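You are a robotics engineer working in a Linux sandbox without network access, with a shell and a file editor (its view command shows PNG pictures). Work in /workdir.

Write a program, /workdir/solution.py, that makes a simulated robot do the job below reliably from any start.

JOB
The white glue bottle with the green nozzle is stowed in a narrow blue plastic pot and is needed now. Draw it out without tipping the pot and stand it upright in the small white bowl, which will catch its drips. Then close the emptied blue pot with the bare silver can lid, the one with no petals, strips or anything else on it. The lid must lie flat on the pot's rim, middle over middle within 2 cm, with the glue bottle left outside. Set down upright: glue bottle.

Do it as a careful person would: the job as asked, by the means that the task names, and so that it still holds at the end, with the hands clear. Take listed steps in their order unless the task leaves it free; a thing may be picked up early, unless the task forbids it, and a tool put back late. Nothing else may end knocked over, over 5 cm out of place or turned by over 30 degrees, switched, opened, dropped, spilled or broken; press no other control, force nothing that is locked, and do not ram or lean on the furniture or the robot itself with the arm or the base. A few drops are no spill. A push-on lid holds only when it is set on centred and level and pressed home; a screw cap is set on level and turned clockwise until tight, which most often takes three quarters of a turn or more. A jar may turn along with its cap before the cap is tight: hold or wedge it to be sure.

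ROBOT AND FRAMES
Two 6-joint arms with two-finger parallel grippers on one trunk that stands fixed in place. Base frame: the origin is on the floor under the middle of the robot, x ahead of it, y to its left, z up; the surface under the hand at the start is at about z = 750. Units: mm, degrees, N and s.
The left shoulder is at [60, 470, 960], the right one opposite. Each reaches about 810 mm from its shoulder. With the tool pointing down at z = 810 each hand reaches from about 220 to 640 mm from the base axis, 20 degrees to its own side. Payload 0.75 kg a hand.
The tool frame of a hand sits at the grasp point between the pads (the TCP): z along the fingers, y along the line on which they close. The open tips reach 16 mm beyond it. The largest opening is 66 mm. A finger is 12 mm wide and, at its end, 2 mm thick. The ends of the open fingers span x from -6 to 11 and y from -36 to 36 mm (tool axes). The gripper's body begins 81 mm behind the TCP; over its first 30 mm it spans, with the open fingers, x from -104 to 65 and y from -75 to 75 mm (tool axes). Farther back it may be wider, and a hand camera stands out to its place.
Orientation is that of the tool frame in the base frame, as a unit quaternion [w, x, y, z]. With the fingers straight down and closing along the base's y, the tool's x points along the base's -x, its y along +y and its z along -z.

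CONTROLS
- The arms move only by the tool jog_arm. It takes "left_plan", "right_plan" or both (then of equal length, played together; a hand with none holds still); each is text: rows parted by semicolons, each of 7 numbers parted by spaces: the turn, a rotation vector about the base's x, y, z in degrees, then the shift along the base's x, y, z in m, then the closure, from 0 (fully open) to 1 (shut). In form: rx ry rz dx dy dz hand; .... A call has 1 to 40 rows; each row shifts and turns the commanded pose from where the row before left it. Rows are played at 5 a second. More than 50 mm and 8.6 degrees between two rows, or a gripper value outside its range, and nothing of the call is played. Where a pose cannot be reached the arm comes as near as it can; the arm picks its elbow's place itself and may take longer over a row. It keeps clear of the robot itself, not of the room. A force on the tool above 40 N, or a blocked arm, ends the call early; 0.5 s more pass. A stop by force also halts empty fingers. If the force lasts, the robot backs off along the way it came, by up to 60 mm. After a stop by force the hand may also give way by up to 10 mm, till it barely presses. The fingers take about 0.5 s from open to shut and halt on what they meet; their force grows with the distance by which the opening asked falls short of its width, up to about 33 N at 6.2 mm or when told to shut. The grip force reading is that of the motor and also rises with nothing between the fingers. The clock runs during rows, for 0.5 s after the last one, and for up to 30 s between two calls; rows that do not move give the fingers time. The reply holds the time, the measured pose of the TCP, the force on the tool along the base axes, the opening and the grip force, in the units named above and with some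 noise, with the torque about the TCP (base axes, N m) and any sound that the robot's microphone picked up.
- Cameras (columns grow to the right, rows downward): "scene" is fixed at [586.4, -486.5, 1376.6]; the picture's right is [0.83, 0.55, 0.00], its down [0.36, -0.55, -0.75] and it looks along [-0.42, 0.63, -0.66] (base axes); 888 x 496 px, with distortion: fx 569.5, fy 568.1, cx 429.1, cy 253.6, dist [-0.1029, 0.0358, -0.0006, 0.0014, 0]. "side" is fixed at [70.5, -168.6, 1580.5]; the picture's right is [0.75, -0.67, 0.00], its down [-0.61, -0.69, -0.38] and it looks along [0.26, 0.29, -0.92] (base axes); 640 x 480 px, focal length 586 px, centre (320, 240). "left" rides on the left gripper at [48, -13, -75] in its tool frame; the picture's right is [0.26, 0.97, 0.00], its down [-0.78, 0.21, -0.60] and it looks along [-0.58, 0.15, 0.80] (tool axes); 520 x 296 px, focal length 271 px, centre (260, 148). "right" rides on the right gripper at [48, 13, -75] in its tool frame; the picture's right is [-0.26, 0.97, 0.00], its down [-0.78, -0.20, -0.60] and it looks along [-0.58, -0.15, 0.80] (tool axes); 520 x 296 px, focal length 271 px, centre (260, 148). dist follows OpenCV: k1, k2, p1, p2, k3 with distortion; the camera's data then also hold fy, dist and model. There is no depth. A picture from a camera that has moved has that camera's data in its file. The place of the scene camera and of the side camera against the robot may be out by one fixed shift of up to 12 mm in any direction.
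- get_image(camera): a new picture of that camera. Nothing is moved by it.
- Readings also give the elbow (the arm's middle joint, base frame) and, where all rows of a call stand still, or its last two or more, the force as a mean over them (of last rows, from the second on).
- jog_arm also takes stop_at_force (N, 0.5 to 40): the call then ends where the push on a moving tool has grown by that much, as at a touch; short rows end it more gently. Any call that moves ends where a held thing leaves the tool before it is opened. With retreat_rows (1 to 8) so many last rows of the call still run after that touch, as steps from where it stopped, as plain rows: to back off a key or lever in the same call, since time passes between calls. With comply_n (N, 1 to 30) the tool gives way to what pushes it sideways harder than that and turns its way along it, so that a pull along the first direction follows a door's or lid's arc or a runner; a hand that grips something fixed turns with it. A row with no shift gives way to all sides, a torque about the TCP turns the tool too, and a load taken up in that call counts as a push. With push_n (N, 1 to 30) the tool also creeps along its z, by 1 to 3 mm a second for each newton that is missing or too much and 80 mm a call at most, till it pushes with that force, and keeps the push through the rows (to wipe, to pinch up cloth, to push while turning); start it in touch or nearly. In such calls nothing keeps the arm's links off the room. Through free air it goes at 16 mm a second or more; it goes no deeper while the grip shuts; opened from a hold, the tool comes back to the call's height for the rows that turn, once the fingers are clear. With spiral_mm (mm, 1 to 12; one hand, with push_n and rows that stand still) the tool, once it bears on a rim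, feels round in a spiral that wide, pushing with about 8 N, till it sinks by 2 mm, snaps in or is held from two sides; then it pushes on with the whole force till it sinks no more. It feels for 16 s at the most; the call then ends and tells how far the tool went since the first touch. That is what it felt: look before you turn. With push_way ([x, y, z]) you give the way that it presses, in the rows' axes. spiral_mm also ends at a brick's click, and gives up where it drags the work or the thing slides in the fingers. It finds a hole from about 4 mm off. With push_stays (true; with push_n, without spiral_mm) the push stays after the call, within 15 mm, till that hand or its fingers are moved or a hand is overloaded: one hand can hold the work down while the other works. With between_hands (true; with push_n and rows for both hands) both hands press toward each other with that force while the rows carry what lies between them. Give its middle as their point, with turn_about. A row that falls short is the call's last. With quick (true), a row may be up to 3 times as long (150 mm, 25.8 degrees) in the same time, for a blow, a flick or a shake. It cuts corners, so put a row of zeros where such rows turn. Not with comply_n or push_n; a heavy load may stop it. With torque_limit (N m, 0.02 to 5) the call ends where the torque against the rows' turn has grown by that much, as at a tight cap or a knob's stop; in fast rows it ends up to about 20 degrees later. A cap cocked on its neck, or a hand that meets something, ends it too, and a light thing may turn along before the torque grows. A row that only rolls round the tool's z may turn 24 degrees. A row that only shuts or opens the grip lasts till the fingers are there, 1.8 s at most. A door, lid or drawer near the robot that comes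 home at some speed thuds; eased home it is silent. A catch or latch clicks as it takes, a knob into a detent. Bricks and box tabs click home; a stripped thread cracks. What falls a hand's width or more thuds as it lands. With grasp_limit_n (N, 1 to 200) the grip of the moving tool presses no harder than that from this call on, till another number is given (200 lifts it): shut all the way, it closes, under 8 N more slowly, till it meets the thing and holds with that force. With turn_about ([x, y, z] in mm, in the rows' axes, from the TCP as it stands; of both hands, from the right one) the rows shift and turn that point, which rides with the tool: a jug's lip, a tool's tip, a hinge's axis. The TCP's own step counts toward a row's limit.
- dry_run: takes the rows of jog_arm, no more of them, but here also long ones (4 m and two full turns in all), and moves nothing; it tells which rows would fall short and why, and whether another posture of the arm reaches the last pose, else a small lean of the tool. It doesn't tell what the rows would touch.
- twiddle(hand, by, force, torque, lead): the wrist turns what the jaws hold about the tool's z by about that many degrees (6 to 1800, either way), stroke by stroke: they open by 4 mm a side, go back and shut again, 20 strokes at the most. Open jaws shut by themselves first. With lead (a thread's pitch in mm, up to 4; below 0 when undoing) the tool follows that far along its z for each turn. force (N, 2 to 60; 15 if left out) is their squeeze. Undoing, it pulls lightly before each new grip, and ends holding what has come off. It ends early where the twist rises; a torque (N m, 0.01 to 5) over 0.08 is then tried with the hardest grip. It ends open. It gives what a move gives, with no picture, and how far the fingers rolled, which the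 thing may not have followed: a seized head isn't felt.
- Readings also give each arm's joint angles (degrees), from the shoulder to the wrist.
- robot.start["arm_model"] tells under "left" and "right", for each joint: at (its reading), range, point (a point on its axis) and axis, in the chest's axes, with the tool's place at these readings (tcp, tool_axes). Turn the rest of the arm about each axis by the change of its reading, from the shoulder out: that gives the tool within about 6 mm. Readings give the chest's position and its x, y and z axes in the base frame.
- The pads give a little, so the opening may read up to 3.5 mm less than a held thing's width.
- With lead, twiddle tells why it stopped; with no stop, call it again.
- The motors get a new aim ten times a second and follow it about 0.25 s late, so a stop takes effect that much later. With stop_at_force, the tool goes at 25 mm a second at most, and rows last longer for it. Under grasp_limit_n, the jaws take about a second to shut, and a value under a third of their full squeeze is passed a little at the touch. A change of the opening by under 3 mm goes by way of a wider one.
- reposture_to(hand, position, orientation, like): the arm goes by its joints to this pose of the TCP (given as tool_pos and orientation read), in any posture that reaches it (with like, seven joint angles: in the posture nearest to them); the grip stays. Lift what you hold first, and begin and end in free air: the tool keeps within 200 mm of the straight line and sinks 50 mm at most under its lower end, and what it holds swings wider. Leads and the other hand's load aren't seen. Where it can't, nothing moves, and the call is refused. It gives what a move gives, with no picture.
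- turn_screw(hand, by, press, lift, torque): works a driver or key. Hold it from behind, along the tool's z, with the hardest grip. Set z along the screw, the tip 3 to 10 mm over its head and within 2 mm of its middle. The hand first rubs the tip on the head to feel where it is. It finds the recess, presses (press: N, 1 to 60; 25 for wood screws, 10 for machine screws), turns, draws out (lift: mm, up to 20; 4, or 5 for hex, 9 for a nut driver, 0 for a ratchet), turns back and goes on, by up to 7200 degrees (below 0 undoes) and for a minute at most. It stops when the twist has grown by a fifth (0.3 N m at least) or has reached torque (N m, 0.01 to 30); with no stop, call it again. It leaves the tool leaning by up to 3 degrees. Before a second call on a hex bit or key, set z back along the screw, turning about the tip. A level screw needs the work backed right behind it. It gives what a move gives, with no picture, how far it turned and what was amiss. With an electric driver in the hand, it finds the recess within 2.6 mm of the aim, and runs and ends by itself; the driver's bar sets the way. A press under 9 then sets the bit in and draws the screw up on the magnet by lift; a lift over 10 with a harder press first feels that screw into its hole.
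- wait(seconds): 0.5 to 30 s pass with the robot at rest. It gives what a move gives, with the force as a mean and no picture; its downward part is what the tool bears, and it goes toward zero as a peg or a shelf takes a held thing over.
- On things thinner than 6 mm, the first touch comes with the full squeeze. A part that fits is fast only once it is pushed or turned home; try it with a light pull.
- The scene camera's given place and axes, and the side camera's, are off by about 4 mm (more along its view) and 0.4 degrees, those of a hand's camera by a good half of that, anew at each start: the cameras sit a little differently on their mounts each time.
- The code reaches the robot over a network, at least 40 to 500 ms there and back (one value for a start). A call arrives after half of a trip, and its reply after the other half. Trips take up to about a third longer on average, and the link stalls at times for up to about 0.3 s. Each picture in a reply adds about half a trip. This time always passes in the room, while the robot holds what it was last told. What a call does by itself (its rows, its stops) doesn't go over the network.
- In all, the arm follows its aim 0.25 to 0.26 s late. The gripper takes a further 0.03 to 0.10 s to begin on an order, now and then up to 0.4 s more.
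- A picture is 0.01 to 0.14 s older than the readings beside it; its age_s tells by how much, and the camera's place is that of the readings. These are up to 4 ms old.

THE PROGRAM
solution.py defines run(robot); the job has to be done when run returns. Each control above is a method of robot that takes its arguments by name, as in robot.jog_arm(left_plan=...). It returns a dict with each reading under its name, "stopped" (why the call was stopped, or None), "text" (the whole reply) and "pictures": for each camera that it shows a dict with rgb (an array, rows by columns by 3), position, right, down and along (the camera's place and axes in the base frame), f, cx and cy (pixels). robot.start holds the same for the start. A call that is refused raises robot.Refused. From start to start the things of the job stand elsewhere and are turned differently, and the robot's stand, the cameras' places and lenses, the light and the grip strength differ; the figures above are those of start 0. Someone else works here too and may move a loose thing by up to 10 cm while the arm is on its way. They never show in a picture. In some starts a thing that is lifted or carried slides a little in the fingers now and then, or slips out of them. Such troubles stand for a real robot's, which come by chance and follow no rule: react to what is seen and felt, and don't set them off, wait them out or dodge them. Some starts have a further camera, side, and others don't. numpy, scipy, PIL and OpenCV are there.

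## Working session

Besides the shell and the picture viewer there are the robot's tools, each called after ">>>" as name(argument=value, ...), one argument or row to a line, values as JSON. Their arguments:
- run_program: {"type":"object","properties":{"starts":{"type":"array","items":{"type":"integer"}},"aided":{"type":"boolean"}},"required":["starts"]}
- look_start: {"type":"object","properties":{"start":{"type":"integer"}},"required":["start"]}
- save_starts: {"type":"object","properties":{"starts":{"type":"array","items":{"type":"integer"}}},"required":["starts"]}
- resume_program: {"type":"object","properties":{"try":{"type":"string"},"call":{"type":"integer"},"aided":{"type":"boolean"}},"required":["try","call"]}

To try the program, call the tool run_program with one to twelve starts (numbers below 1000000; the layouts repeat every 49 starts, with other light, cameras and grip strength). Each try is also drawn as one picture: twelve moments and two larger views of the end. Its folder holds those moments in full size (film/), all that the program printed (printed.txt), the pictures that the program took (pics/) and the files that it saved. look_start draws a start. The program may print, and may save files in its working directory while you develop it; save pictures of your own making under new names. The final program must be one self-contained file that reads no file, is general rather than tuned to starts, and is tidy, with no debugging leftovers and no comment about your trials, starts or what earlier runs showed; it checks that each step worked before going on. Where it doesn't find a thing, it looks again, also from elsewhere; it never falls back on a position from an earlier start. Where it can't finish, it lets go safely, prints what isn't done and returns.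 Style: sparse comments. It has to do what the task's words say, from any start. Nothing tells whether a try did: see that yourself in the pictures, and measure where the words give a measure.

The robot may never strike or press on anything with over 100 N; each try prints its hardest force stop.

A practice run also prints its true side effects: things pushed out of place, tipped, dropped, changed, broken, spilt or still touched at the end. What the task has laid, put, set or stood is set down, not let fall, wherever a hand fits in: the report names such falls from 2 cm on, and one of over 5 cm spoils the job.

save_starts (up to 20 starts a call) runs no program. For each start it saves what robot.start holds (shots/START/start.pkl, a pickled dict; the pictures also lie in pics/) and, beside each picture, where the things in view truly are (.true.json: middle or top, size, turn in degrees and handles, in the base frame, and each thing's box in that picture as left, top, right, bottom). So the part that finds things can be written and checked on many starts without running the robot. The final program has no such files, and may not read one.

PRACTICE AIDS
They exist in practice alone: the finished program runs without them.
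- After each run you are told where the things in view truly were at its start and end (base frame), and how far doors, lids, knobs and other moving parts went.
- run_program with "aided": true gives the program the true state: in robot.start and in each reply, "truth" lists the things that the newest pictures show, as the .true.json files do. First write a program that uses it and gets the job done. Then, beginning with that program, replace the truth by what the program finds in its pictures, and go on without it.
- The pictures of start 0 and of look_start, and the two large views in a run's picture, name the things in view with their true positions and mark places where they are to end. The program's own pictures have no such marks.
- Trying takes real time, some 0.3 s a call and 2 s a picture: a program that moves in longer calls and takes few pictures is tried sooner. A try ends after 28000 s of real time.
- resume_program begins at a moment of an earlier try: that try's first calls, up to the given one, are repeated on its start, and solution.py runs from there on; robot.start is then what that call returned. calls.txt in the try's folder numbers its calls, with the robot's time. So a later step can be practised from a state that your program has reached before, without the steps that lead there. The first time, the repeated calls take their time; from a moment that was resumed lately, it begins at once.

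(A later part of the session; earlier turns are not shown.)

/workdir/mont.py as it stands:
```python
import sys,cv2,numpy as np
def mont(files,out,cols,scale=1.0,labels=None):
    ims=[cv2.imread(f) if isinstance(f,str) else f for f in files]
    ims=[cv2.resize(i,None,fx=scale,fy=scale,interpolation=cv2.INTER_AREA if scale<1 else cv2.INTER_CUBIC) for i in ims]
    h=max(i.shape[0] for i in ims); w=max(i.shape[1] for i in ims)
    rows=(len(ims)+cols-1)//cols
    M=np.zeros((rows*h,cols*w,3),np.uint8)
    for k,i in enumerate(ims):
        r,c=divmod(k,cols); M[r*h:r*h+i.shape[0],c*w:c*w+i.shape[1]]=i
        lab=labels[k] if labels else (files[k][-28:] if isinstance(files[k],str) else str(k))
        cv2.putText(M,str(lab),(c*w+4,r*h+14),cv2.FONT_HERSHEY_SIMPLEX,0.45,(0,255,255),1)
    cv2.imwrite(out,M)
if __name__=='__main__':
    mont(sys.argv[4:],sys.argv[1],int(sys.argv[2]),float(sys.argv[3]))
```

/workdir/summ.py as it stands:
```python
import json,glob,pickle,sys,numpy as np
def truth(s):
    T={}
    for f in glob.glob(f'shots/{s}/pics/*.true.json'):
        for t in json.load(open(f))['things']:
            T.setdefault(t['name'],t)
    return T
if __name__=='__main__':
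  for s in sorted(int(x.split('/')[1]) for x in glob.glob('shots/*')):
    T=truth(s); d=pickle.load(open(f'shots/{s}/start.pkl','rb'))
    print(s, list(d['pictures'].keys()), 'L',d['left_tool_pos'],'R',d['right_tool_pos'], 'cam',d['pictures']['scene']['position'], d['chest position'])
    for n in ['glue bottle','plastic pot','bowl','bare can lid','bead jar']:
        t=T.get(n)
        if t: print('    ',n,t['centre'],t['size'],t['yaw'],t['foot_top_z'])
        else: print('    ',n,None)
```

View /workdir/v/a.png

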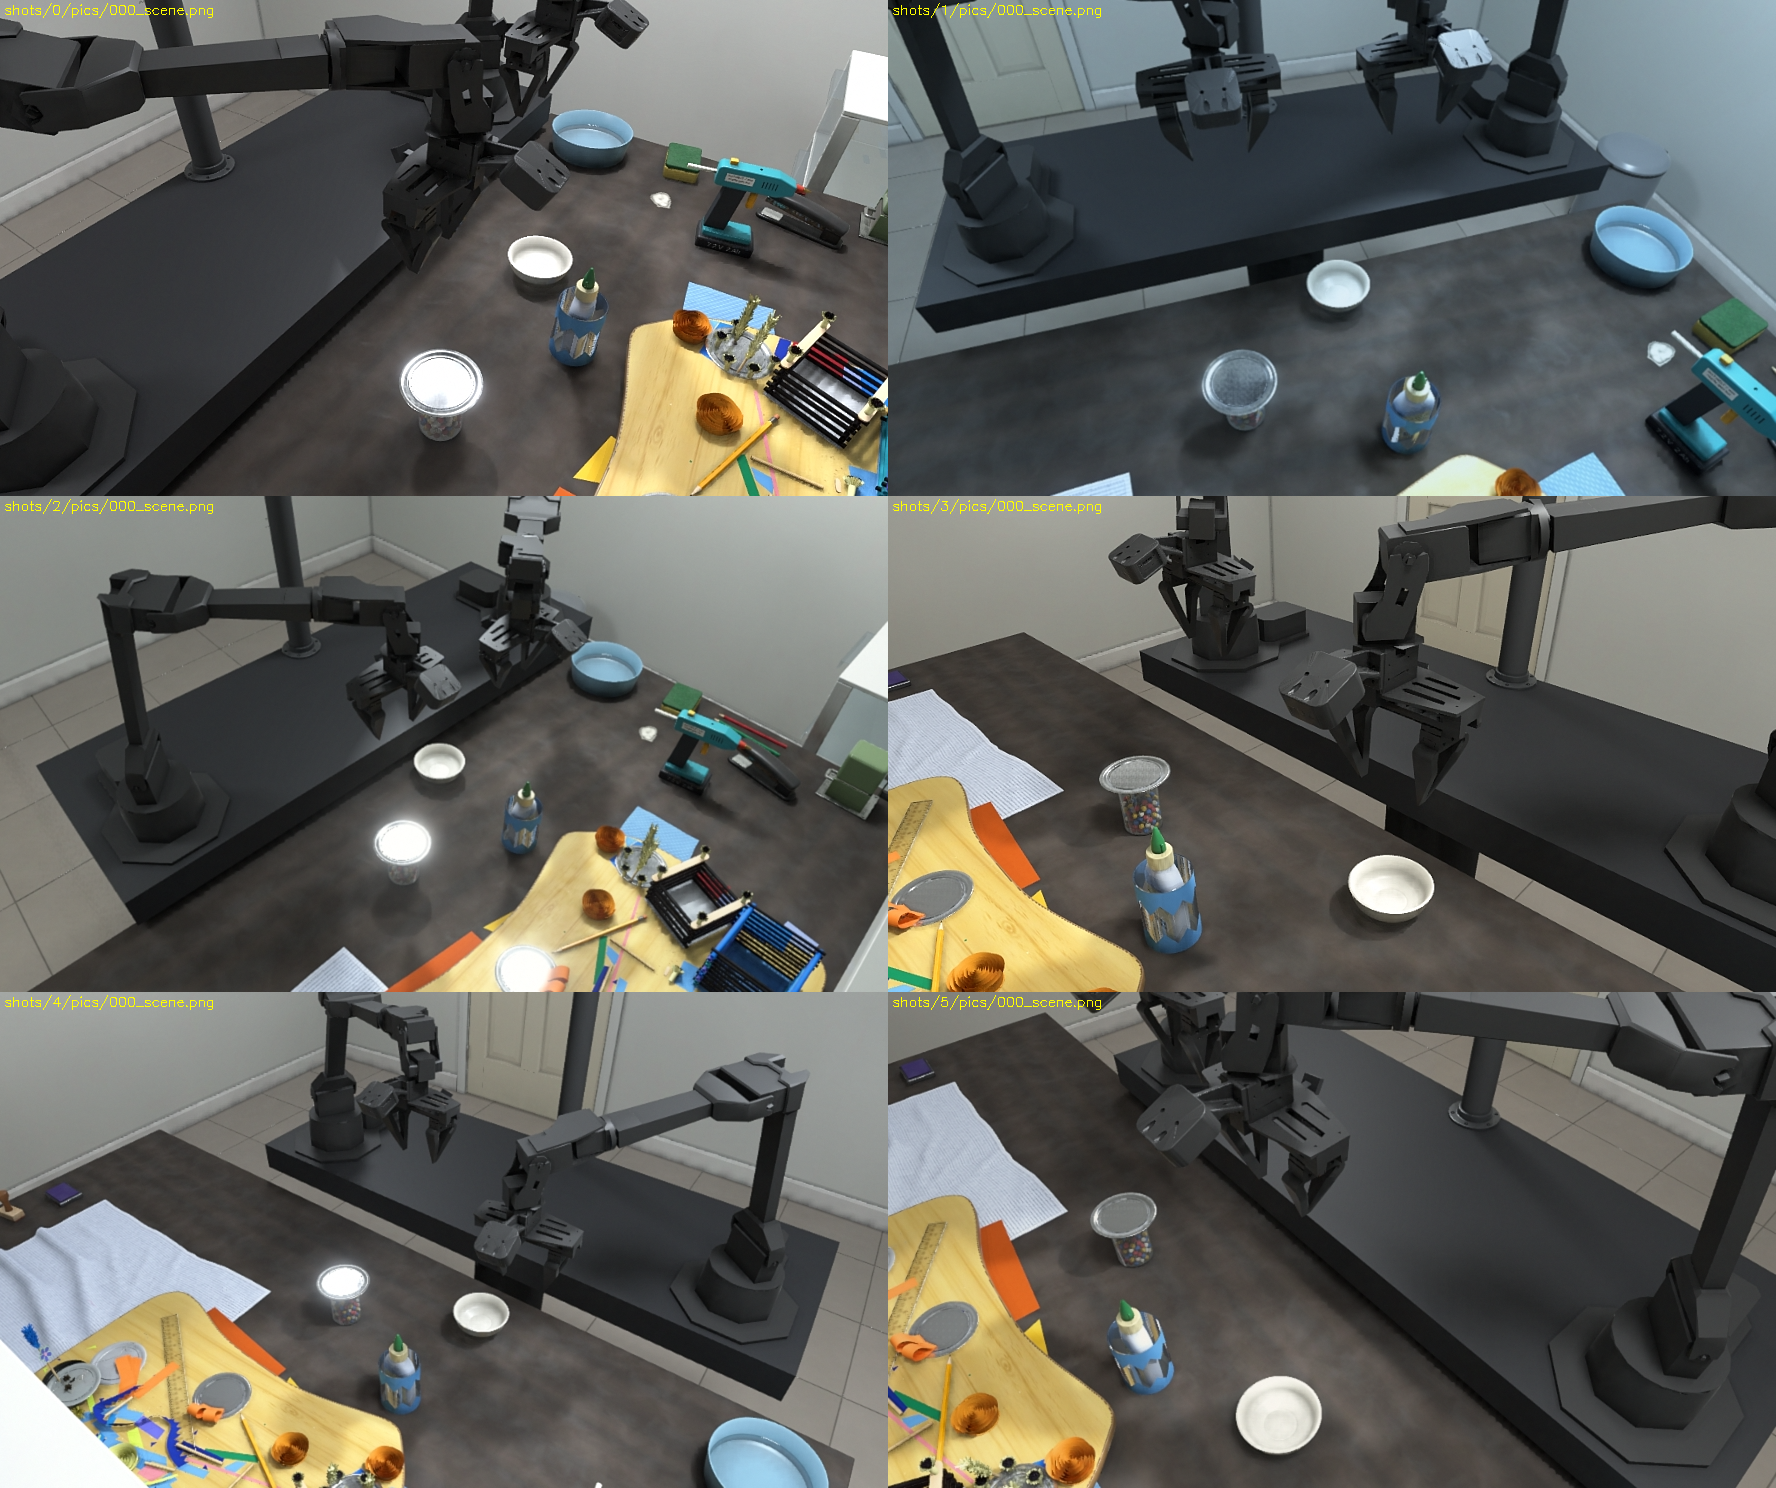

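View /workdir/v/b.png

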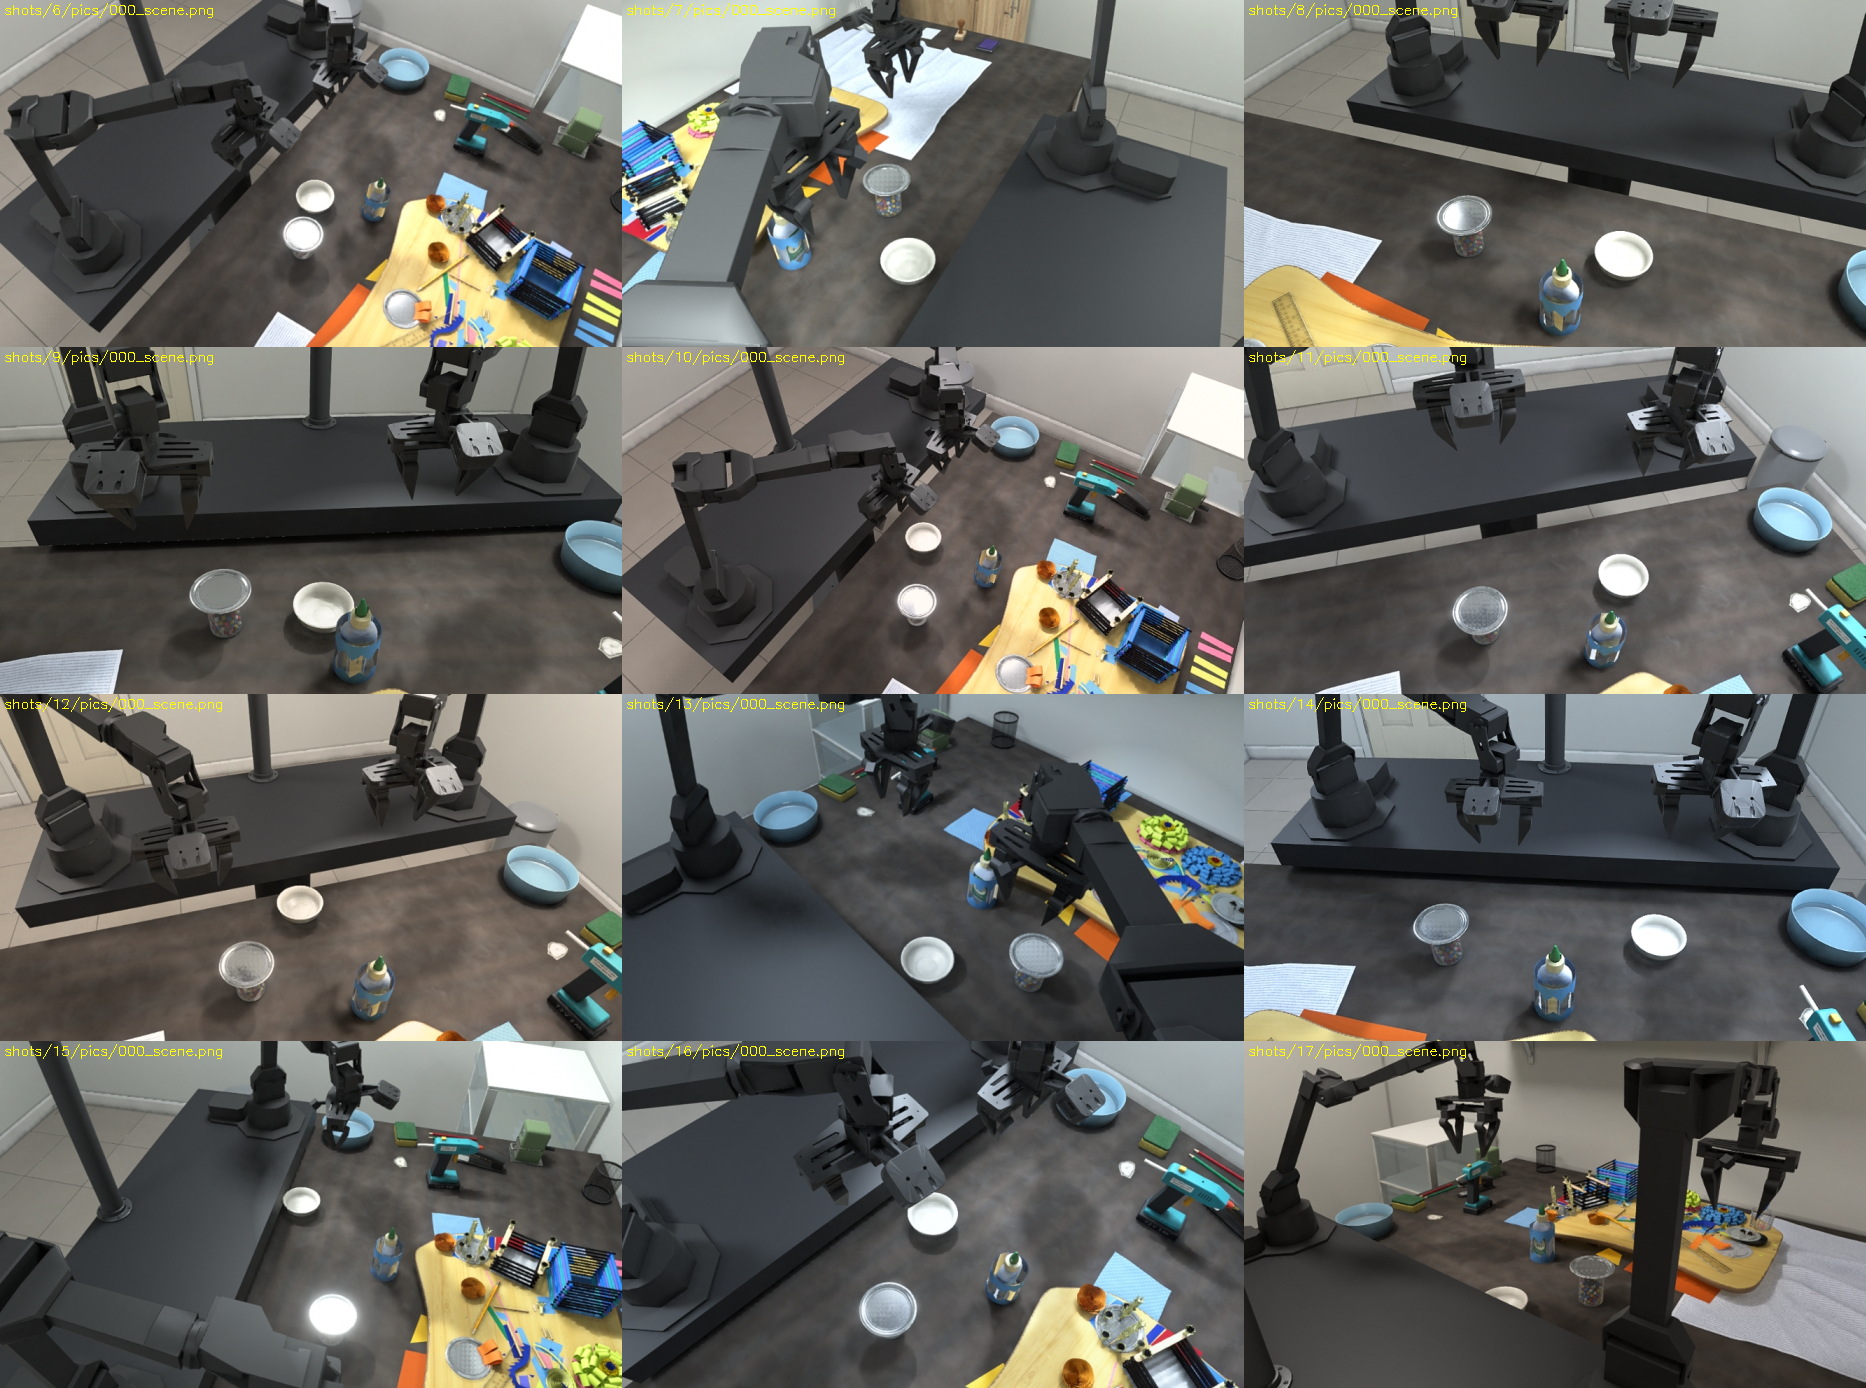

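>>> save_starts(
  starts=[20,21,22,23,24,25,26,27,28,29,30,31,32,33,34,35,36,37,38,39],
)

```text
shots/20: start.pkl, pics/000_scene.true.json, pics/000_right.true.json, pics/000_left.true.json, pics/000_side.true.json
shots/21: start.pkl, pics/000_scene.true.json, pics/000_right.true.json, pics/000_left.true.json, pics/000_side.true.json
shots/22: start.pkl, pics/000_scene.true.json, pics/000_right.true.json, pics/000_left.true.json, pics/000_side.true.json
shots/23: start.pkl, pics/000_scene.true.json, pics/000_right.true.json, pics/000_left.true.json, pics/000_side.true.json
shots/24: start.pkl, pics/000_scene.true.json, pics/000_right.true.json, pics/000_left.true.json, pics/000_side.true.json
shots/25: start.pkl, pics/000_scene.true.json, pics/000_right.true.json, pics/000_left.true.json, pics/000_side.true.json
shots/26: start.pkl, pics/000_scene.true.json, pics/000_right.true.json, pics/000_left.true.json, pics/000_side.true.json
shots/27: start.pkl, pics/000_scene.true.json, pics/000_right.true.json, pics/000_left.true.json, pics/000_side.true.json
shots/28: start.pkl, pics/000_scene.true.json, pics/000_right.true.json, pics/000_left.true.json, pics/000_side.true.json
shots/29: start.pkl, pics/000_scene.true.json, pics/000_right.true.json, pics/000_left.true.json, pics/000_side.true.json
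shots/30: start.pkl, pics/000_scene.true.json, pics/000_right.true.json, pics/000_left.true.json, pics/000_side.true.json
shots/31: start.pkl, pics/000_scene.true.json, pics/000_right.true.json, pics/000_left.true.json, pics/000_side.true.json
shots/32: start.pkl, pics/000_scene.true.json, pics/000_right.true.json, pics/000_left.true.json, pics/000_side.true.json
shots/33: start.pkl, pics/000_scene.true.json, pics/000_right.true.json, pics/000_left.true.json, pics/000_side.true.json
shots/34: start.pkl, pics/000_scene.true.json, pics/000_right.true.json, pics/000_left.true.json, pics/000_side.true.json
shots/35: start.pkl, pics/000_scene.true.json, pics/000_right.true.json, pics/000_left.true.json, pics/000_side.true.json
shots/36: start.pkl, pics/000_scene.true.json, pics/000_right.true.json, pics/000_left.true.json, pics/000_side.true.json
shots/37: start.pkl, pics/000_scene.true.json, pics/000_right.true.json, pics/000_left.true.json, pics/000_side.true.json
shots/38: start.pkl, pics/000_scene.true.json, pics/000_right.true.json, pics/000_left.true.json, pics/000_side.true.json
shots/39: start.pkl, pics/000_scene.true.json, pics/000_right.true.json, pics/000_left.true.json, pics/000_side.true.json
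```

>>> save_starts(
  starts=[40,41,42,43,44,45,46,47,48],
)

```text
shots/40: start.pkl, pics/000_scene.true.json, pics/000_right.true.json, pics/000_left.true.json, pics/000_side.true.json
shots/41: start.pkl, pics/000_scene.true.json, pics/000_right.true.json, pics/000_left.true.json, pics/000_side.true.json
shots/42: start.pkl, pics/000_scene.true.json, pics/000_right.true.json, pics/000_left.true.json, pics/000_side.true.json
shots/43: start.pkl, pics/000_scene.true.json, pics/000_right.true.json, pics/000_left.true.json, pics/000_side.true.json
shots/44: start.pkl, pics/000_scene.true.json, pics/000_right.true.json, pics/000_left.true.json, pics/000_side.true.json
shots/45: start.pkl, pics/000_scene.true.json, pics/000_right.true.json, pics/000_left.true.json, pics/000_side.true.json
shots/46: start.pkl, pics/000_scene.true.json, pics/000_right.true.json, pics/000_left.true.json, pics/000_side.true.json
shots/47: start.pkl, pics/000_scene.true.json, pics/000_right.true.json, pics/000_left.true.json, pics/000_side.true.json
shots/48: start.pkl, pics/000_scene.true.json, pics/000_right.true.json, pics/000_left.true.json, pics/000_side.true.json
```

```bash
cd /workdir; python3 - <<'EOF'
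from summ import *
import cv2
from mont import mont
for s in range(49):
    T=truth(s); d=pickle.load(open(f'shots/{s}/start.pkl','rb'))
    g=lambda n:(T[n]['centre'],T[n]['yaw']) if n in T else None
    print(s,'side' in d['pictures'],g('plastic pot'),g('glue bottle'),g('bowl'),g('bare can lid'), d['pictures']['scene']['position'], d['pictures']['scene']['f'], d['pictures']['side']['position'] if 'side' in d['pictures'] else None)
ims=[]
for s in [0,3,5,8,9,14]:
    im=cv2.imread(f'shots/{s}/pics/000_scene.png')
    T={t['name']:t for t in json.load(open(f'shots/{s}/pics/000_scene.true.json'))['things']}
    for n in ['plastic pot','bare can lid','bowl']:
        b=T[n]['box']; cx=(b[0]+b[2])//2; cy=(b[1]+b[3])//2
        ims.append(cv2.getRectSubPix(im,(130,130),(cx,cy)))
mont(ims,'v/a.png',6,2.3)
EOF
```

```text
0 True ([470.0, 40.0, 796.0], -90.0) ([470.0, 40.0, 812.0], -90.0) ([362.0, 156.0, 769.0], 138.0) ([380.0, -160.0, 836.0], -90.0) [ 586.4 -486.5 1376.6] 569.5 [  70.5 -168.6 1580.5]
1 True ([520.0, 40.0, 796.0], -90.0) ([520.0, 40.0, 812.0], -90.0) ([268.0, 27.0, 769.0], -87.0) ([430.0, -160.0, 836.0], -90.0) [ 796.3 -166.4 1446.9] 543.7 [ 347.8 -209.1 2002.3]
2 True ([470.0, -10.0, 796.0], -90.0) ([470.0, -10.0, 812.0], -90.0) ([247.0, 5.0, 769.0], -54.0) ([380.0, -210.0, 836.0], -90.0) [ 877.2 -625.  1652.2] 624.8 [ 235.4 -283.9 1648.3]
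3 True ([520.0, -10.0, 796.0], -90.0) ([520.0, -10.0, 812.0], -90.0) ([313.0, 139.0, 769.0], 110.0) ([430.0, -210.0, 836.0], -90.0) [ 767.1  456.5 1294.3] 624.8 [ 324.4 -146.  1690.6]
4 True ([520.0, 90.0, 796.0], -90.0) ([520.0, 90.0, 812.0], -90.0) ([303.0, 103.0, 769.0], 98.0) ([430.0, -110.0, 836.0], -90.0) [ 999.6  498.1 1586.1] 624.8 [ 444.4 -148.2 1611. ]
5 True ([470.0, 40.0, 796.0], -90.0) ([470.0, 40.0, 812.0], -90.0) ([385.0, 208.0, 769.0], 171.0) ([380.0, -160.0, 836.0], -90.0) [ 576.9  499.2 1438.5] 602.6 [ 189.9   65.8 1712.4]
6 True ([520.0, 40.0, 796.0], -90.0) ([520.0, 40.0, 812.0], -90.0) ([377.0, -26.0, 769.0], -108.0) ([430.0, -160.0, 836.0], -90.0) [ 709.9 -561.6 1764.7] 624.8 [ 302.3  -96.7 1624.1]
7 True ([470.0, -10.0, 796.0], -90.0) ([470.0, -10.0, 812.0], -90.0) ([262.0, -92.0, 769.0], -100.0) ([380.0, -210.0, 836.0], -90.0) [  -1.8  327.3 1435.8] 624.8 [ 505.1 -282.6 1600.5]
8 True ([520.0, 40.0, 796.0], -90.0) ([520.0, 40.0, 812.0], -90.0) ([385.0, 114.0, 769.0], -94.0) ([430.0, -160.0, 836.0], -90.0) [ 871.   132.6 1383.4] 624.3 [ 414.1 -211.8 1618.5]
9 True ([470.0, -10.0, 796.0], -90.0) ([470.0, -10.0, 812.0], -90.0) ([373.0, -48.0, 769.0], 84.0) ([380.0, -210.0, 836.0], -90.0) [ 848.  -121.9 1339.2] 624.8 [ 126.7  -37.8 1575.8]
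10 True ([520.0, -10.0, 796.0], -90.0) ([520.0, -10.0, 812.0], -90.0) ([318.0, -13.0, 769.0], 10.0) ([430.0, -210.0, 836.0], -90.0) [ 706.5 -612.1 1790.2] 624.8 [ 235.4   47.5 1639.4]
11 True ([520.0, 90.0, 796.0], -90.0) ([520.0, 90.0, 812.0], -90.0) ([389.0, 177.0, 769.0], 129.0) ([430.0, -110.0, 836.0], -90.0) [ 787.   -81.9 1462.7] 580.1 [ 189.7 -212.8 1939. ]
12 True ([520.0, 40.0, 796.0], -90.0) ([520.0, 40.0, 812.0], -90.0) ([271.0, -20.0, 769.0], -80.0) ([430.0, -160.0, 836.0], -90.0) [ 820.2 -174.4 1410.4] 550.4 [ -24.8  147.1 1949.9]
13 True ([470.0, 40.0, 796.0], -90.0) ([470.0, 40.0, 812.0], -90.0) ([258.0, -10.0, 769.0], 99.0) ([380.0, -160.0, 836.0], -90.0) [ -63.5 -347.  1490.2] 624.8 [ 249.9 -163.8 1988.6]
14 True ([470.0, 40.0, 796.0], -90.0) ([470.0, 40.0, 812.0], -90.0) ([333.0, 222.0, 769.0], -50.0) ([380.0, -160.0, 836.0], -90.0) [ 861.1   62.1 1393. ] 624.8 [ 201.6 -156.7 1994.2]
15 True ([470.0, 40.0, 796.0], -90.0) ([470.0, 40.0, 812.0], -90.0) ([227.0, 196.0, 769.0], -99.0) ([380.0, -160.0, 836.0], -90.0) [ 429.9 -623.4 1595.9] 624.8 [  88.4  -79.3 1771.8]
16 True ([470.0, -10.0, 796.0], -90.0) ([470.0, -10.0, 812.0], -90.0) ([273.0, -5.0, 769.0], -116.0) ([380.0, -210.0, 836.0], -90.0) [ 596.6 -340.2 1520.6] 624.2 [ -86.   -90.4 1946.2]
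17 True ([470.0, -10.0, 796.0], -90.0) ([470.0, -10.0, 812.0], -90.0) ([231.0, -90.0, 769.0], -145.0) ([380.0, -210.0, 836.0], -90.0) [-310.5 -608.8 1320.6] 624.8 [ 351.  -381.5 1687.7]
18 True ([470.0, -10.0, 796.0], -90.0) ([470.0, -10.0, 812.0], -90.0) ([267.0, 73.0, 769.0], -85.0) ([380.0, -210.0, 836.0], -90.0) [ 806.1  118.  1417.1] 624.8 [  78.3 -239.  1647.8]
19 True ([470.0, 40.0, 796.0], -90.0) ([470.0, 40.0, 812.0], -90.0) ([277.0, 207.0, 769.0], -37.0) ([380.0, -160.0, 836.0], -90.0) [ 800.5 -154.2 1428. ] 568.1 [ 156.8  285.4 1622.2]
20 True ([520.0, 40.0, 796.0], -90.0) ([520.0, 40.0, 812.0], -90.0) ([400.0, 156.0, 769.0], 20.0) ([430.0, -160.0, 836.0], -90.0) [ 666.1  650.4 1705.2] 624.8 [ 317.4  172.2 1621.3]
21 True ([470.0, 90.0, 796.0], -90.0) ([470.0, 90.0, 812.0], -90.0) ([259.0, 144.0, 769.0], -62.0) ([380.0, -110.0, 836.0], -90.0) [ 497.9  563.8 1361.3] 624.8 [  53.7  -23.8 1612.3]
22 True ([520.0, -10.0, 796.0], -90.0) ([520.0, -10.0, 812.0], -90.0) ([263.0, 75.0, 769.0], -53.0) ([430.0, -210.0, 836.0], -90.0) [ 682.5  233.3 1519. ] 624.8 [ 356.6 -265.7 1675.7]
23 True ([470.0, 90.0, 796.0], -90.0) ([470.0, 90.0, 812.0], -90.0) ([246.0, 48.0, 769.0], -2.0) ([380.0, -110.0, 836.0], -90.0) [ 703.1  326.4 1391.6] 625.2 [  -6.9  280.4 1938.6]
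24 True ([470.0, 40.0, 796.0], -90.0) ([470.0, 40.0, 812.0], -90.0) ([309.0, 101.0, 769.0], -160.0) ([380.0, -160.0, 836.0], -90.0) [ 856.5  123.6 1330. ] 624.8 [ 101.  -116.6 1619.4]
25 True ([470.0, 40.0, 796.0], -90.0) ([470.0, 40.0, 812.0], -90.0) ([241.0, 120.0, 769.0], -163.0) ([380.0, -160.0, 836.0], -90.0) [ 834.3 -194.5 1367.9] 598.5 [  64.7    6.7 1657.4]
26 True ([470.0, 40.0, 796.0], -90.0) ([470.0, 40.0, 812.0], -90.0) ([362.0, -11.0, 769.0], -89.0) ([380.0, -160.0, 836.0], -90.0) [ 710.7   76.5 1469.1] 577.5 [  60.9 -100.  1566.2]
27 True ([520.0, 40.0, 796.0], -90.0) ([520.0, 40.0, 812.0], -90.0) ([287.0, -20.0, 769.0], 22.0) ([430.0, -160.0, 836.0], -90.0) [ 642.8 -446.7 1439.2] 585.8 [ 142.8 -141.  1639.7]
28 True ([470.0, 90.0, 796.0], -90.0) ([470.0, 90.0, 812.0], -90.0) ([260.0, 25.0, 769.0], 102.0) ([380.0, -110.0, 836.0], -90.0) [ 687.4 -248.4 1438.1] 624.8 [  50.7  165.8 1600.1]
29 True ([520.0, 90.0, 796.0], -90.0) ([520.0, 90.0, 812.0], -90.0) ([388.0, 24.0, 769.0], 49.0) ([430.0, -110.0, 836.0], -90.0) [ 927.2 -124.5 1299.7] 624.8 [ 308.3   42.3 1624.7]
30 True ([470.0, -10.0, 796.0], -90.0) ([470.0, -10.0, 812.0], -90.0) ([338.0, 125.0, 769.0], -174.0) ([380.0, -210.0, 836.0], -90.0) [ 888.9 -311.6 1295.3] 624.8 [ 165.4 -154.9 2009.8]
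31 True ([470.0, 40.0, 796.0], -90.0) ([470.0, 40.0, 812.0], -90.0) ([269.0, 169.0, 769.0], 67.0) ([380.0, -160.0, 836.0], -90.0) [ 849.6  156.2 1362.5] 624.8 [ 445.  -240.5 1614.4]
32 True ([470.0, 40.0, 796.0], -90.0) ([470.0, 40.0, 812.0], -90.0) ([315.0, 40.0, 769.0], -162.0) ([380.0, -160.0, 836.0], -90.0) [ 495.3 -476.5 1427.4] 592.7 [ 687.3 -116.6 1892.6]
33 True ([520.0, 90.0, 796.0], -90.0) ([520.0, 90.0, 812.0], -90.0) ([287.0, 80.0, 769.0], 75.0) ([430.0, -110.0, 836.0], -90.0) [ 738.8 -431.3 1296. ] 607.5 [  99.3   -3.7 1629. ]
34 True ([470.0, -10.0, 796.0], -90.0) ([470.0, -10.0, 812.0], -90.0) ([356.0, -78.0, 769.0], -51.0) ([380.0, -210.0, 836.0], -90.0) [-189.6 -427.1 1257.7] 624.8 [ 127.4  -43.  1587.1]
35 True ([470.0, 40.0, 796.0], -90.0) ([470.0, 40.0, 812.0], -90.0) ([360.0, -1.0, 769.0], -102.0) ([380.0, -160.0, 836.0], -90.0) [ 651.7 -273.8 1461.1] 624.8 [ 259.1 -192.  1944.9]
36 True ([470.0, 90.0, 796.0], -90.0) ([470.0, 90.0, 812.0], -90.0) ([299.0, 163.0, 769.0], 25.0) ([380.0, -110.0, 836.0], -90.0) [ 662.5 -233.9 1448.8] 529.6 [ 275.3  222.4 1609.8]
37 True ([470.0, 40.0, 796.0], -90.0) ([470.0, 40.0, 812.0], -90.0) ([312.0, 131.0, 769.0], 163.0) ([380.0, -160.0, 836.0], -90.0) [ 828.3  306.6 1275.4] 624.8 [  91.   -12.4 1629. ]
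38 True ([470.0, 40.0, 796.0], -90.0) ([470.0, 40.0, 812.0], -90.0) ([280.0, 193.0, 769.0], -46.0) ([380.0, -160.0, 836.0], -90.0) [ -73.   331.3 1512.6] 626.4 [ 289.9 -333.2 1971.5]
39 True ([470.0, 90.0, 796.0], -90.0) ([470.0, 90.0, 812.0], -90.0) ([303.0, 40.0, 769.0], -126.0) ([380.0, -110.0, 836.0], -90.0) [ 845.3  133.2 1328.2] 599.5 [  88.8  -67.9 1605.3]
40 True ([470.0, 90.0, 796.0], -90.0) ([470.0, 90.0, 812.0], -90.0) ([324.0, 267.0, 769.0], 82.0) ([380.0, -110.0, 836.0], -90.0) [ 839.5   30.5 1412.8] 611.9 [ 256.  -105.8 1996.9]
41 True ([520.0, 40.0, 796.0], -90.0) ([520.0, 40.0, 812.0], -90.0) ([405.0, -3.0, 769.0], 18.0) ([430.0, -160.0, 836.0], -90.0) [ 775.7 -163.8 1453. ] 601.3 [ 169.9   59.  1942.6]
42 True ([470.0, 40.0, 796.0], -90.0) ([470.0, 40.0, 812.0], -90.0) ([331.0, 97.0, 769.0], 51.0) ([380.0, -160.0, 836.0], -90.0) [ 898.  -152.8 1266.1] 624.8 [ 347.  -184.2 1613.5]
43 True ([520.0, 40.0, 796.0], -90.0) ([520.0, 40.0, 812.0], -90.0) ([278.0, 75.0, 769.0], -142.0) ([430.0, -160.0, 836.0], -90.0) [ 788.1 -280.4 1440. ] 543.9 [ 230.  -195.3 2017.3]
44 True ([470.0, 40.0, 796.0], -90.0) ([470.0, 40.0, 812.0], -90.0) ([326.0, 46.0, 769.0], -126.0) ([380.0, -160.0, 836.0], -90.0) [  -7.6  374.8 1408.7] 624.8 [  29.9  -16.8 1938.3]
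45 True ([470.0, 40.0, 796.0], -90.0) ([470.0, 40.0, 812.0], -90.0) ([254.0, 87.0, 769.0], -131.0) ([380.0, -160.0, 836.0], -90.0) [ 733.6   99.3 1471.9] 555.9 [ 209.1  259.1 1974.6]
46 True ([470.0, 40.0, 796.0], -90.0) ([470.0, 40.0, 812.0], -90.0) ([262.0, 190.0, 769.0], 0.0) ([380.0, -160.0, 836.0], -90.0) [ 333.6 -562.7 1425.8] 623.4 [  30.7   -3.  1650.6]
47 True ([470.0, 40.0, 796.0], -90.0) ([470.0, 40.0, 812.0], -90.0) ([325.0, 179.0, 769.0], 27.0) ([380.0, -160.0, 836.0], -90.0) [ 837.2 -193.8 1368.3] 622.4 [ 256.7 -158.  1639.7]
48 True ([470.0, 40.0, 796.0], -90.0) ([470.0, 40.0, 812.0], -90.0) ([344.0, 22.0, 769.0], -162.0) ([380.0, -160.0, 836.0], -90.0) [ -63.3 -406.2 1370.8] 624.8 [ 250.5   44.1 1608.8]
```

View /workdir/v/a.png

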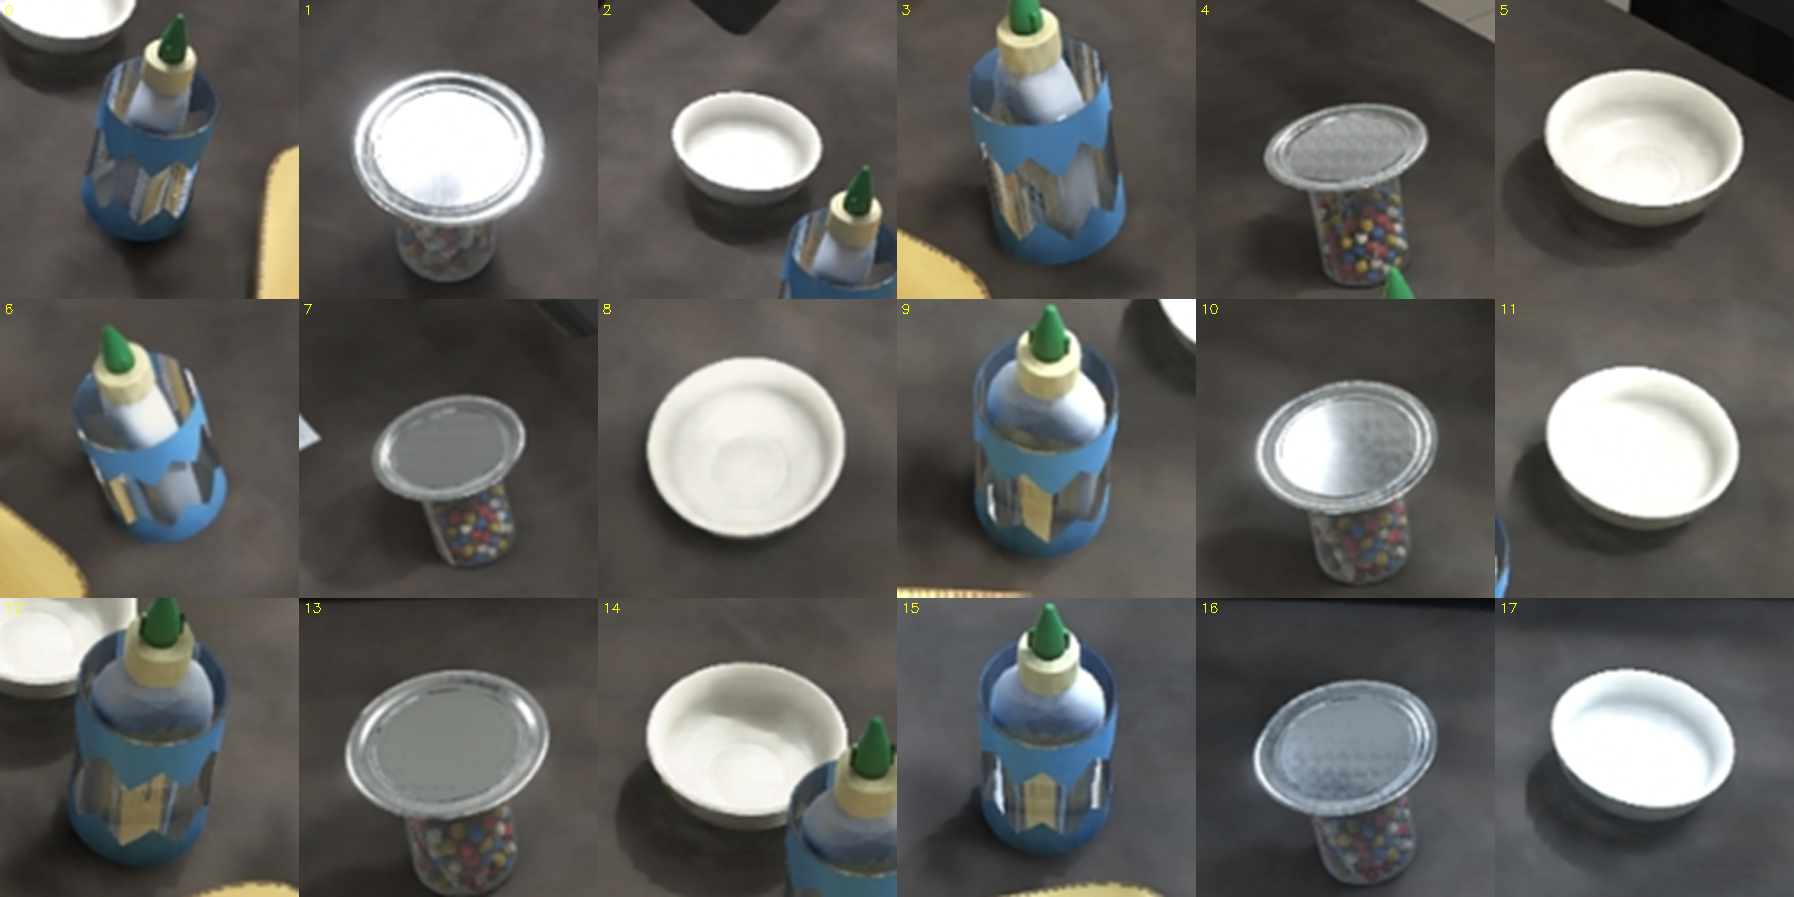

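```bash
cd /workdir; cat > kin.py <<'EOF'
import numpy as np, pickle
from scipy.spatial.transform import Rotation as Rot
class Model:
    def __init__(s,start,hand):
        m=start['arm_model'][hand]; s.idx=[0,1,3,4,5,6]
        s.at=np.array(m['at'])[s.idx]; s.rng=np.array(m['range'])[s.idx]
        c=np.array(start['chest position']); s.pt=np.array(m['point'])[s.idx]+c; s.ax=np.array(m['axis'])[s.idx]
        s.ax/=np.linalg.norm(s.ax,axis=1)[:,None]
        s.p=np.array(m['tcp'])+c; s.R=Rot.from_matrix(np.array(m['tool_axes']).T).as_matrix()
    def fk(s,q,full=False):
        R=np.eye(3);t=np.zeros(3);P=[];A=[]
        for i in range(6):
            P.append(R@s.pt[i]+t);A.append(R@s.ax[i])
            r=Rot.from_rotvec(s.ax[i]*np.radians(q[i]-s.at[i])).as_matrix()
            t=t+R@(s.pt[i]-r@s.pt[i]);R=R@r
        if full: return R@s.p+t,R@s.R,np.array(P),np.array(A)
        return R@s.p+t,R@s.R
    def ik(s,p,R,q0,it=60):
        q=np.array(q0,float)
        for _ in range(it):
            pp,RR,P,A=s.fk(q,True)
            e=np.r_[p-pp,200*Rot.from_matrix(R@RR.T).as_rotvec()]
            if np.linalg.norm(e)<.05:break
            J=np.r_[np.cross(A,pp-P).T,200*A.T]
            d=np.degrees(J.T@np.linalg.solve(J@J.T+25*np.eye(6),e))
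            q=q+d*min(1,20/np.abs(d).max())
        return q,np.linalg.norm(e)
def tool(az,pitch,roll):
    a,p=np.radians([az,pitch])
    z=np.array([np.cos(a)*np.cos(p),np.sin(a)*np.cos(p),-np.sin(p)])
    y=np.array([-np.sin(a),np.cos(a),0]);x=np.cross(y,z)
    return np.c_[x,y,z]@Rot.from_euler('z',roll,degrees=True).as_matrix()
if __name__=='__main__':
    np.set_printoptions(precision=0,suppress=True,linewidth=150)
    st=pickle.load(open('shots/0/start.pkl','rb'))
    L=Model(st,'left');Rm=Model(st,'right')
    print('left bottle')
    for p in [(520,-10,866),(520,-10,980),(470,90,866),(227,196,869),(231,-90,869),(324,267,869),(356,-78,980)]:
        az0=np.degrees(np.arctan2(p[1]-470,p[0]-60))
        for pitch in (45,60):
            for daz in (0,-20,20):
                q,e=L.ik(np.array(p),tool(az0+daz,pitch,0),[-az0,20,70,0,50,0]);print(p,pitch,daz,q,round(e))
    print('right lid')
    for p in [(380,-210,836),(430,-110,836),(470,-10,843),(520,90,843),(470,90,843)]:
        az0=np.degrees(np.arctan2(p[1]+470,p[0]-60))
        for az in (az0,65,90,110):
            T=tool(az,10,90)
            q,e=Rm.ik(np.array(p)-T[:,2]*45,T,[az0,0,100,0,-50,90]);print(p,round(az),q,round(e),T[:,1].round(2)*100)
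EOF
python3 kin.py
```

```text
left bottle
(520, -10, 866) 45 0 [46. 44. 71. -0. 20. -0.] 0
(520, -10, 866) 45 -20 [ 41.  46.  67.  37.  30. -51.] 0
(520, -10, 866) 45 20 [ 51.  46.  67. -37.  30.  51.] 0
(520, -10, 866) 60 0 [46. 51. 51.  0. 48. -0.] 0
(520, -10, 866) 60 -20 [ 43.  54.  46.  14.  53. -29.] 0
(520, -10, 866) 60 20 [ 50.  54.  46. -14.  53.  29.] 0
(520, -10, 980) 45 0 [46. 37. 62. -0. 37. -0.] 0
(520, -10, 980) 45 -20 [ 41.  39.  57.  25.  44. -37.] 0
(520, -10, 980) 45 20 [ 51.  39.  57. -25.  45.  37.] 0
(520, -10, 980) 60 0 [46. 50. 31.  0. 69. -0.] 0
(520, -10, 980) 60 -20 [ 43.  56.  21.  12.  76. -23.] 0
(520, -10, 980) 60 20 [ 50.  56.  20. -12.  76.  23.] 0
(470, 90, 866) 45 0 [ 43.  27. 103.  -0.   5.   0.] 0
(470, 90, 866) 45 -20 [ 36.  28. 100.  64.  21. -82.] 0
(470, 90, 866) 45 20 [ 49.  28. 100. -64.  21.  82.] 0
(470, 90, 866) 60 0 [43. 30. 91. -0. 30. -0.] 0
(470, 90, 866) 60 -20 [ 39.  31.  89.  21.  35. -39.] 0
(470, 90, 866) 60 20 [ 47.  31.  89. -21.  35.  39.] 0
(227, 196, 869) 45 0 [ 59.  -7. 155.   0. -13.  -0.] 0
(227, 196, 869) 45 -20 [  44.   -5.  153.  106.   25. -134.] 0
(227, 196, 869) 45 20 [  73.   -5.  153. -106.   25.  133.] 0
(227, 196, 869) 60 0 [ 59.  -7. 145.  -0.  12.  -0.] 0
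(227, 196, 869) 60 -20 [ 50.  -6. 144.  43.  20. -66.] 0
(227, 196, 869) 60 20 [ 67.  -6. 144. -43.  20.  66.] 0
(231, -90, 869) 45 0 [73. 30. 96.  0.  9. -0.] 0
(231, -90, 869) 45 -20 [ 67.  32.  93.  55.  22. -72.] 0
(231, -90, 869) 45 20 [ 79.  32.  93. -55.  22.  72.] 0
(231, -90, 869) 60 0 [73. 34. 82.  0. 34. -0.] 0
(231, -90, 869) 60 -20 [ 69.  35.  80.  19.  38. -36.] 0
(231, -90, 869) 60 20 [ 77.  35.  80. -19.  38.  36.] 0
(324, 267, 869) 45 0 [ 38.  -5. 153.   0. -13.  -0.] 0
(324, 267, 869) 45 -20 [  24.   -3.  150.  106.   24. -133.] 0
(324, 267, 869) 45 20 [  51.   -3.  150. -106.   24.  133.] 0
(324, 267, 869) 60 0 [ 38.  -5. 143.  -0.  12.  -0.] 0
(324, 267, 869) 60 -20 [ 29.  -4. 141.  42.  21. -65.] 0
(324, 267, 869) 60 20 [ 46.  -4. 141. -42.  21.  65.] 0
(356, -78, 980) 45 0 [62. 28. 77.  0. 30. -0.] 0
(356, -78, 980) 45 -20 [ 56.  30.  74.  29.  38. -43.] 0
(356, -78, 980) 45 20 [ 67.  30.  74. -29.  38.  43.] 0
(356, -78, 980) 60 0 [62. 36. 57.  0. 57. -0.] 0
(356, -78, 980) 60 -20 [ 58.  38.  54.  13.  61. -27.] 0
(356, -78, 980) 60 20 [ 65.  38.  54. -13.  61.  27.] 0
right lid
(380, -210, 836) 39 [ 39.  34. 155.  -0. -89.  90.] 0 [13. 11. 98.]
(380, -210, 836) 65 [ 11.  33. 145. -55. -79.  91.] 0 [ 7. 16. 98.]
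(380, -210, 836) 90 [  3.  37. 125. -90. -79. 108.] 0 [-0. 17. 98.]
(380, -210, 836) 110 [   5.   44.  106. -108.  -89.  120.] 0 [-6. 16. 98.]
(430, -110, 836) 44 [ 44.  35. 135.  -0. -69.  90.] 0 [12. 12. 98.]
(430, -110, 836) 65 [ 28.  36. 129. -40. -68. 100.] 0 [ 7. 16. 98.]
(430, -110, 836) 90 [ 18.  42. 109. -79. -73. 118.] 0 [-0. 17. 98.]
(430, -110, 836) 110 [ 16.  51.  87. -99. -85. 132.] 0 [-6. 16. 98.]
(470, -10, 843) 48 [ 48.  40. 113.  -0. -53.  90.] 0 [12. 13. 98.]
(470, -10, 843) 65 [ 38.  41. 109. -33. -54. 106.] 0 [ 7. 16. 98.]
(470, -10, 843) 90 [ 28.  49.  89. -75. -64. 130.] 0 [-0. 17. 98.]
(470, -10, 843) 110 [ 25.  62.  61. -96. -80. 148.] 0 [-6. 16. 98.]
(520, 90, 843) 51 [ 51.  52.  83.  -0. -35.  90.] 0 [11. 13. 98.]
(520, 90, 843) 65 [ 44.  53.  80. -36. -38. 115.] 0 [ 7. 16. 98.]
(520, 90, 843) 90 [ 35.  65.  54. -82. -55. 151.] 0 [-0. 17. 98.]
(520, 90, 843) 110 [  32.   94.   -6. -101.  -77.  184.] 31 [-6. 16. 98.]
(470, 90, 843) 54 [ 54.  48.  93.  -0. -41.  90.] 0 [10. 14. 98.]
(470, 90, 843) 65 [ 48.  49.  91. -26. -42. 107.] 0 [ 7. 16. 98.]
(470, 90, 843) 90 [ 38.  57.  71. -73. -54. 139.] 0 [-0. 17. 98.]
(470, 90, 843) 110 [ 34.  78.  28. -96. -74. 167.] 0 [-6. 16. 98.]
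```

```bash
cd /workdir; cat > solution.py <<'EOF'
import numpy as np, pickle, time
from scipy.spatial.transform import Rotation as Rot
def tool(az,pitch,roll):
    a,p=np.radians([az,pitch])
    z=np.array([np.cos(a)*np.cos(p),np.sin(a)*np.cos(p),-np.sin(p)])
    y=np.array([-np.sin(a),np.cos(a),0]);x=np.cross(y,z)
    return np.c_[x,y,z]@Rot.from_euler('z',roll,degrees=True).as_matrix()
def quat(R): return list(np.roll(Rot.from_matrix(R).as_quat(),1))
def run(robot):
    log=[]; S={'r':robot.start}
    def pose(h):
        r=S['r'];return np.array(r[h+'_tool_pos']),Rot.from_quat(np.roll(r[h+'_orientation'],-1)).as_matrix()
    def go(h,p,R,g=0,step=25):
        p0,R0=pose(h); d=np.array(p)-p0; rv=Rot.from_matrix(R@R0.T).as_rotvec(degrees=True)
        n=int(max(np.linalg.norm(d)/step,np.linalg.norm(rv)/7,0))+1
        row=' '.join('%.5f'%v for v in [*(rv/n),*(d/n/1000),g])
        t=time.time()
        S['r']=robot.jog_arm(**{h+'_plan':';'.join([row]*n)})
        p1,R1=pose(h)
        print('go',h,np.round(p),'err',(p1-p).round(1),Rot.from_matrix(R1@R.T).as_rotvec(degrees=True).round(1),S['r']['stopped'],list(S['r']['pictures']),round(time.time()-t,1),S['r'][h+'_joint angles'],S['r'][h+'_ft_force'])
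    def pic(c,tag):
        r=robot.get_image(camera=c); log.append((tag,c,r,S['r']))
        return r
    go('right',(330,-330,1000),tool(30,90,0))
    print(S['r']['text'])
    print(pic('scene','a')['text'])
    R=tool(-30,60,180)
    print(robot.dry_run(left_plan='0 0 170 0 0 0 0')['text'])
    try:
        S['r']=robot.reposture_to(hand='left',position=[450,60,1020],orientation=quat(R),like=[46,30,0,60,-14,53,-150])
        print(S['r']['text'])
    except robot.Refused as e: print('refused',e)
    for p in [(450,60,1020),(470,40,980),(470,40,940),(420,100,980),(362,156,980),(362,156,900),(362,156,980),(470,40,980)]:
        go('left',p,R);go('left',p,R);pic('left','b')
    pic('scene','c')
    go('left',(330,300,1020),R)
    R=tool(80,10,90)
    try:
        S['r']=robot.reposture_to(hand='right',position=[340,-340,930],orientation=quat(R),like=[10,33,0,125,-80,-79,100])
        print(S['r']['text'])
    except robot.Refused as e: print('refused',e)
    for p in [(340,-340,900),(340,-340,870),(360,-290,850),(370,-240,845)]:
        go('right',p,R);go('right',p,R);pic('right','d')
    pic('scene','e');pic('side','e')
    pickle.dump(log,open('log.pkl','wb'))
EOF
```

```text
(no output)
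```

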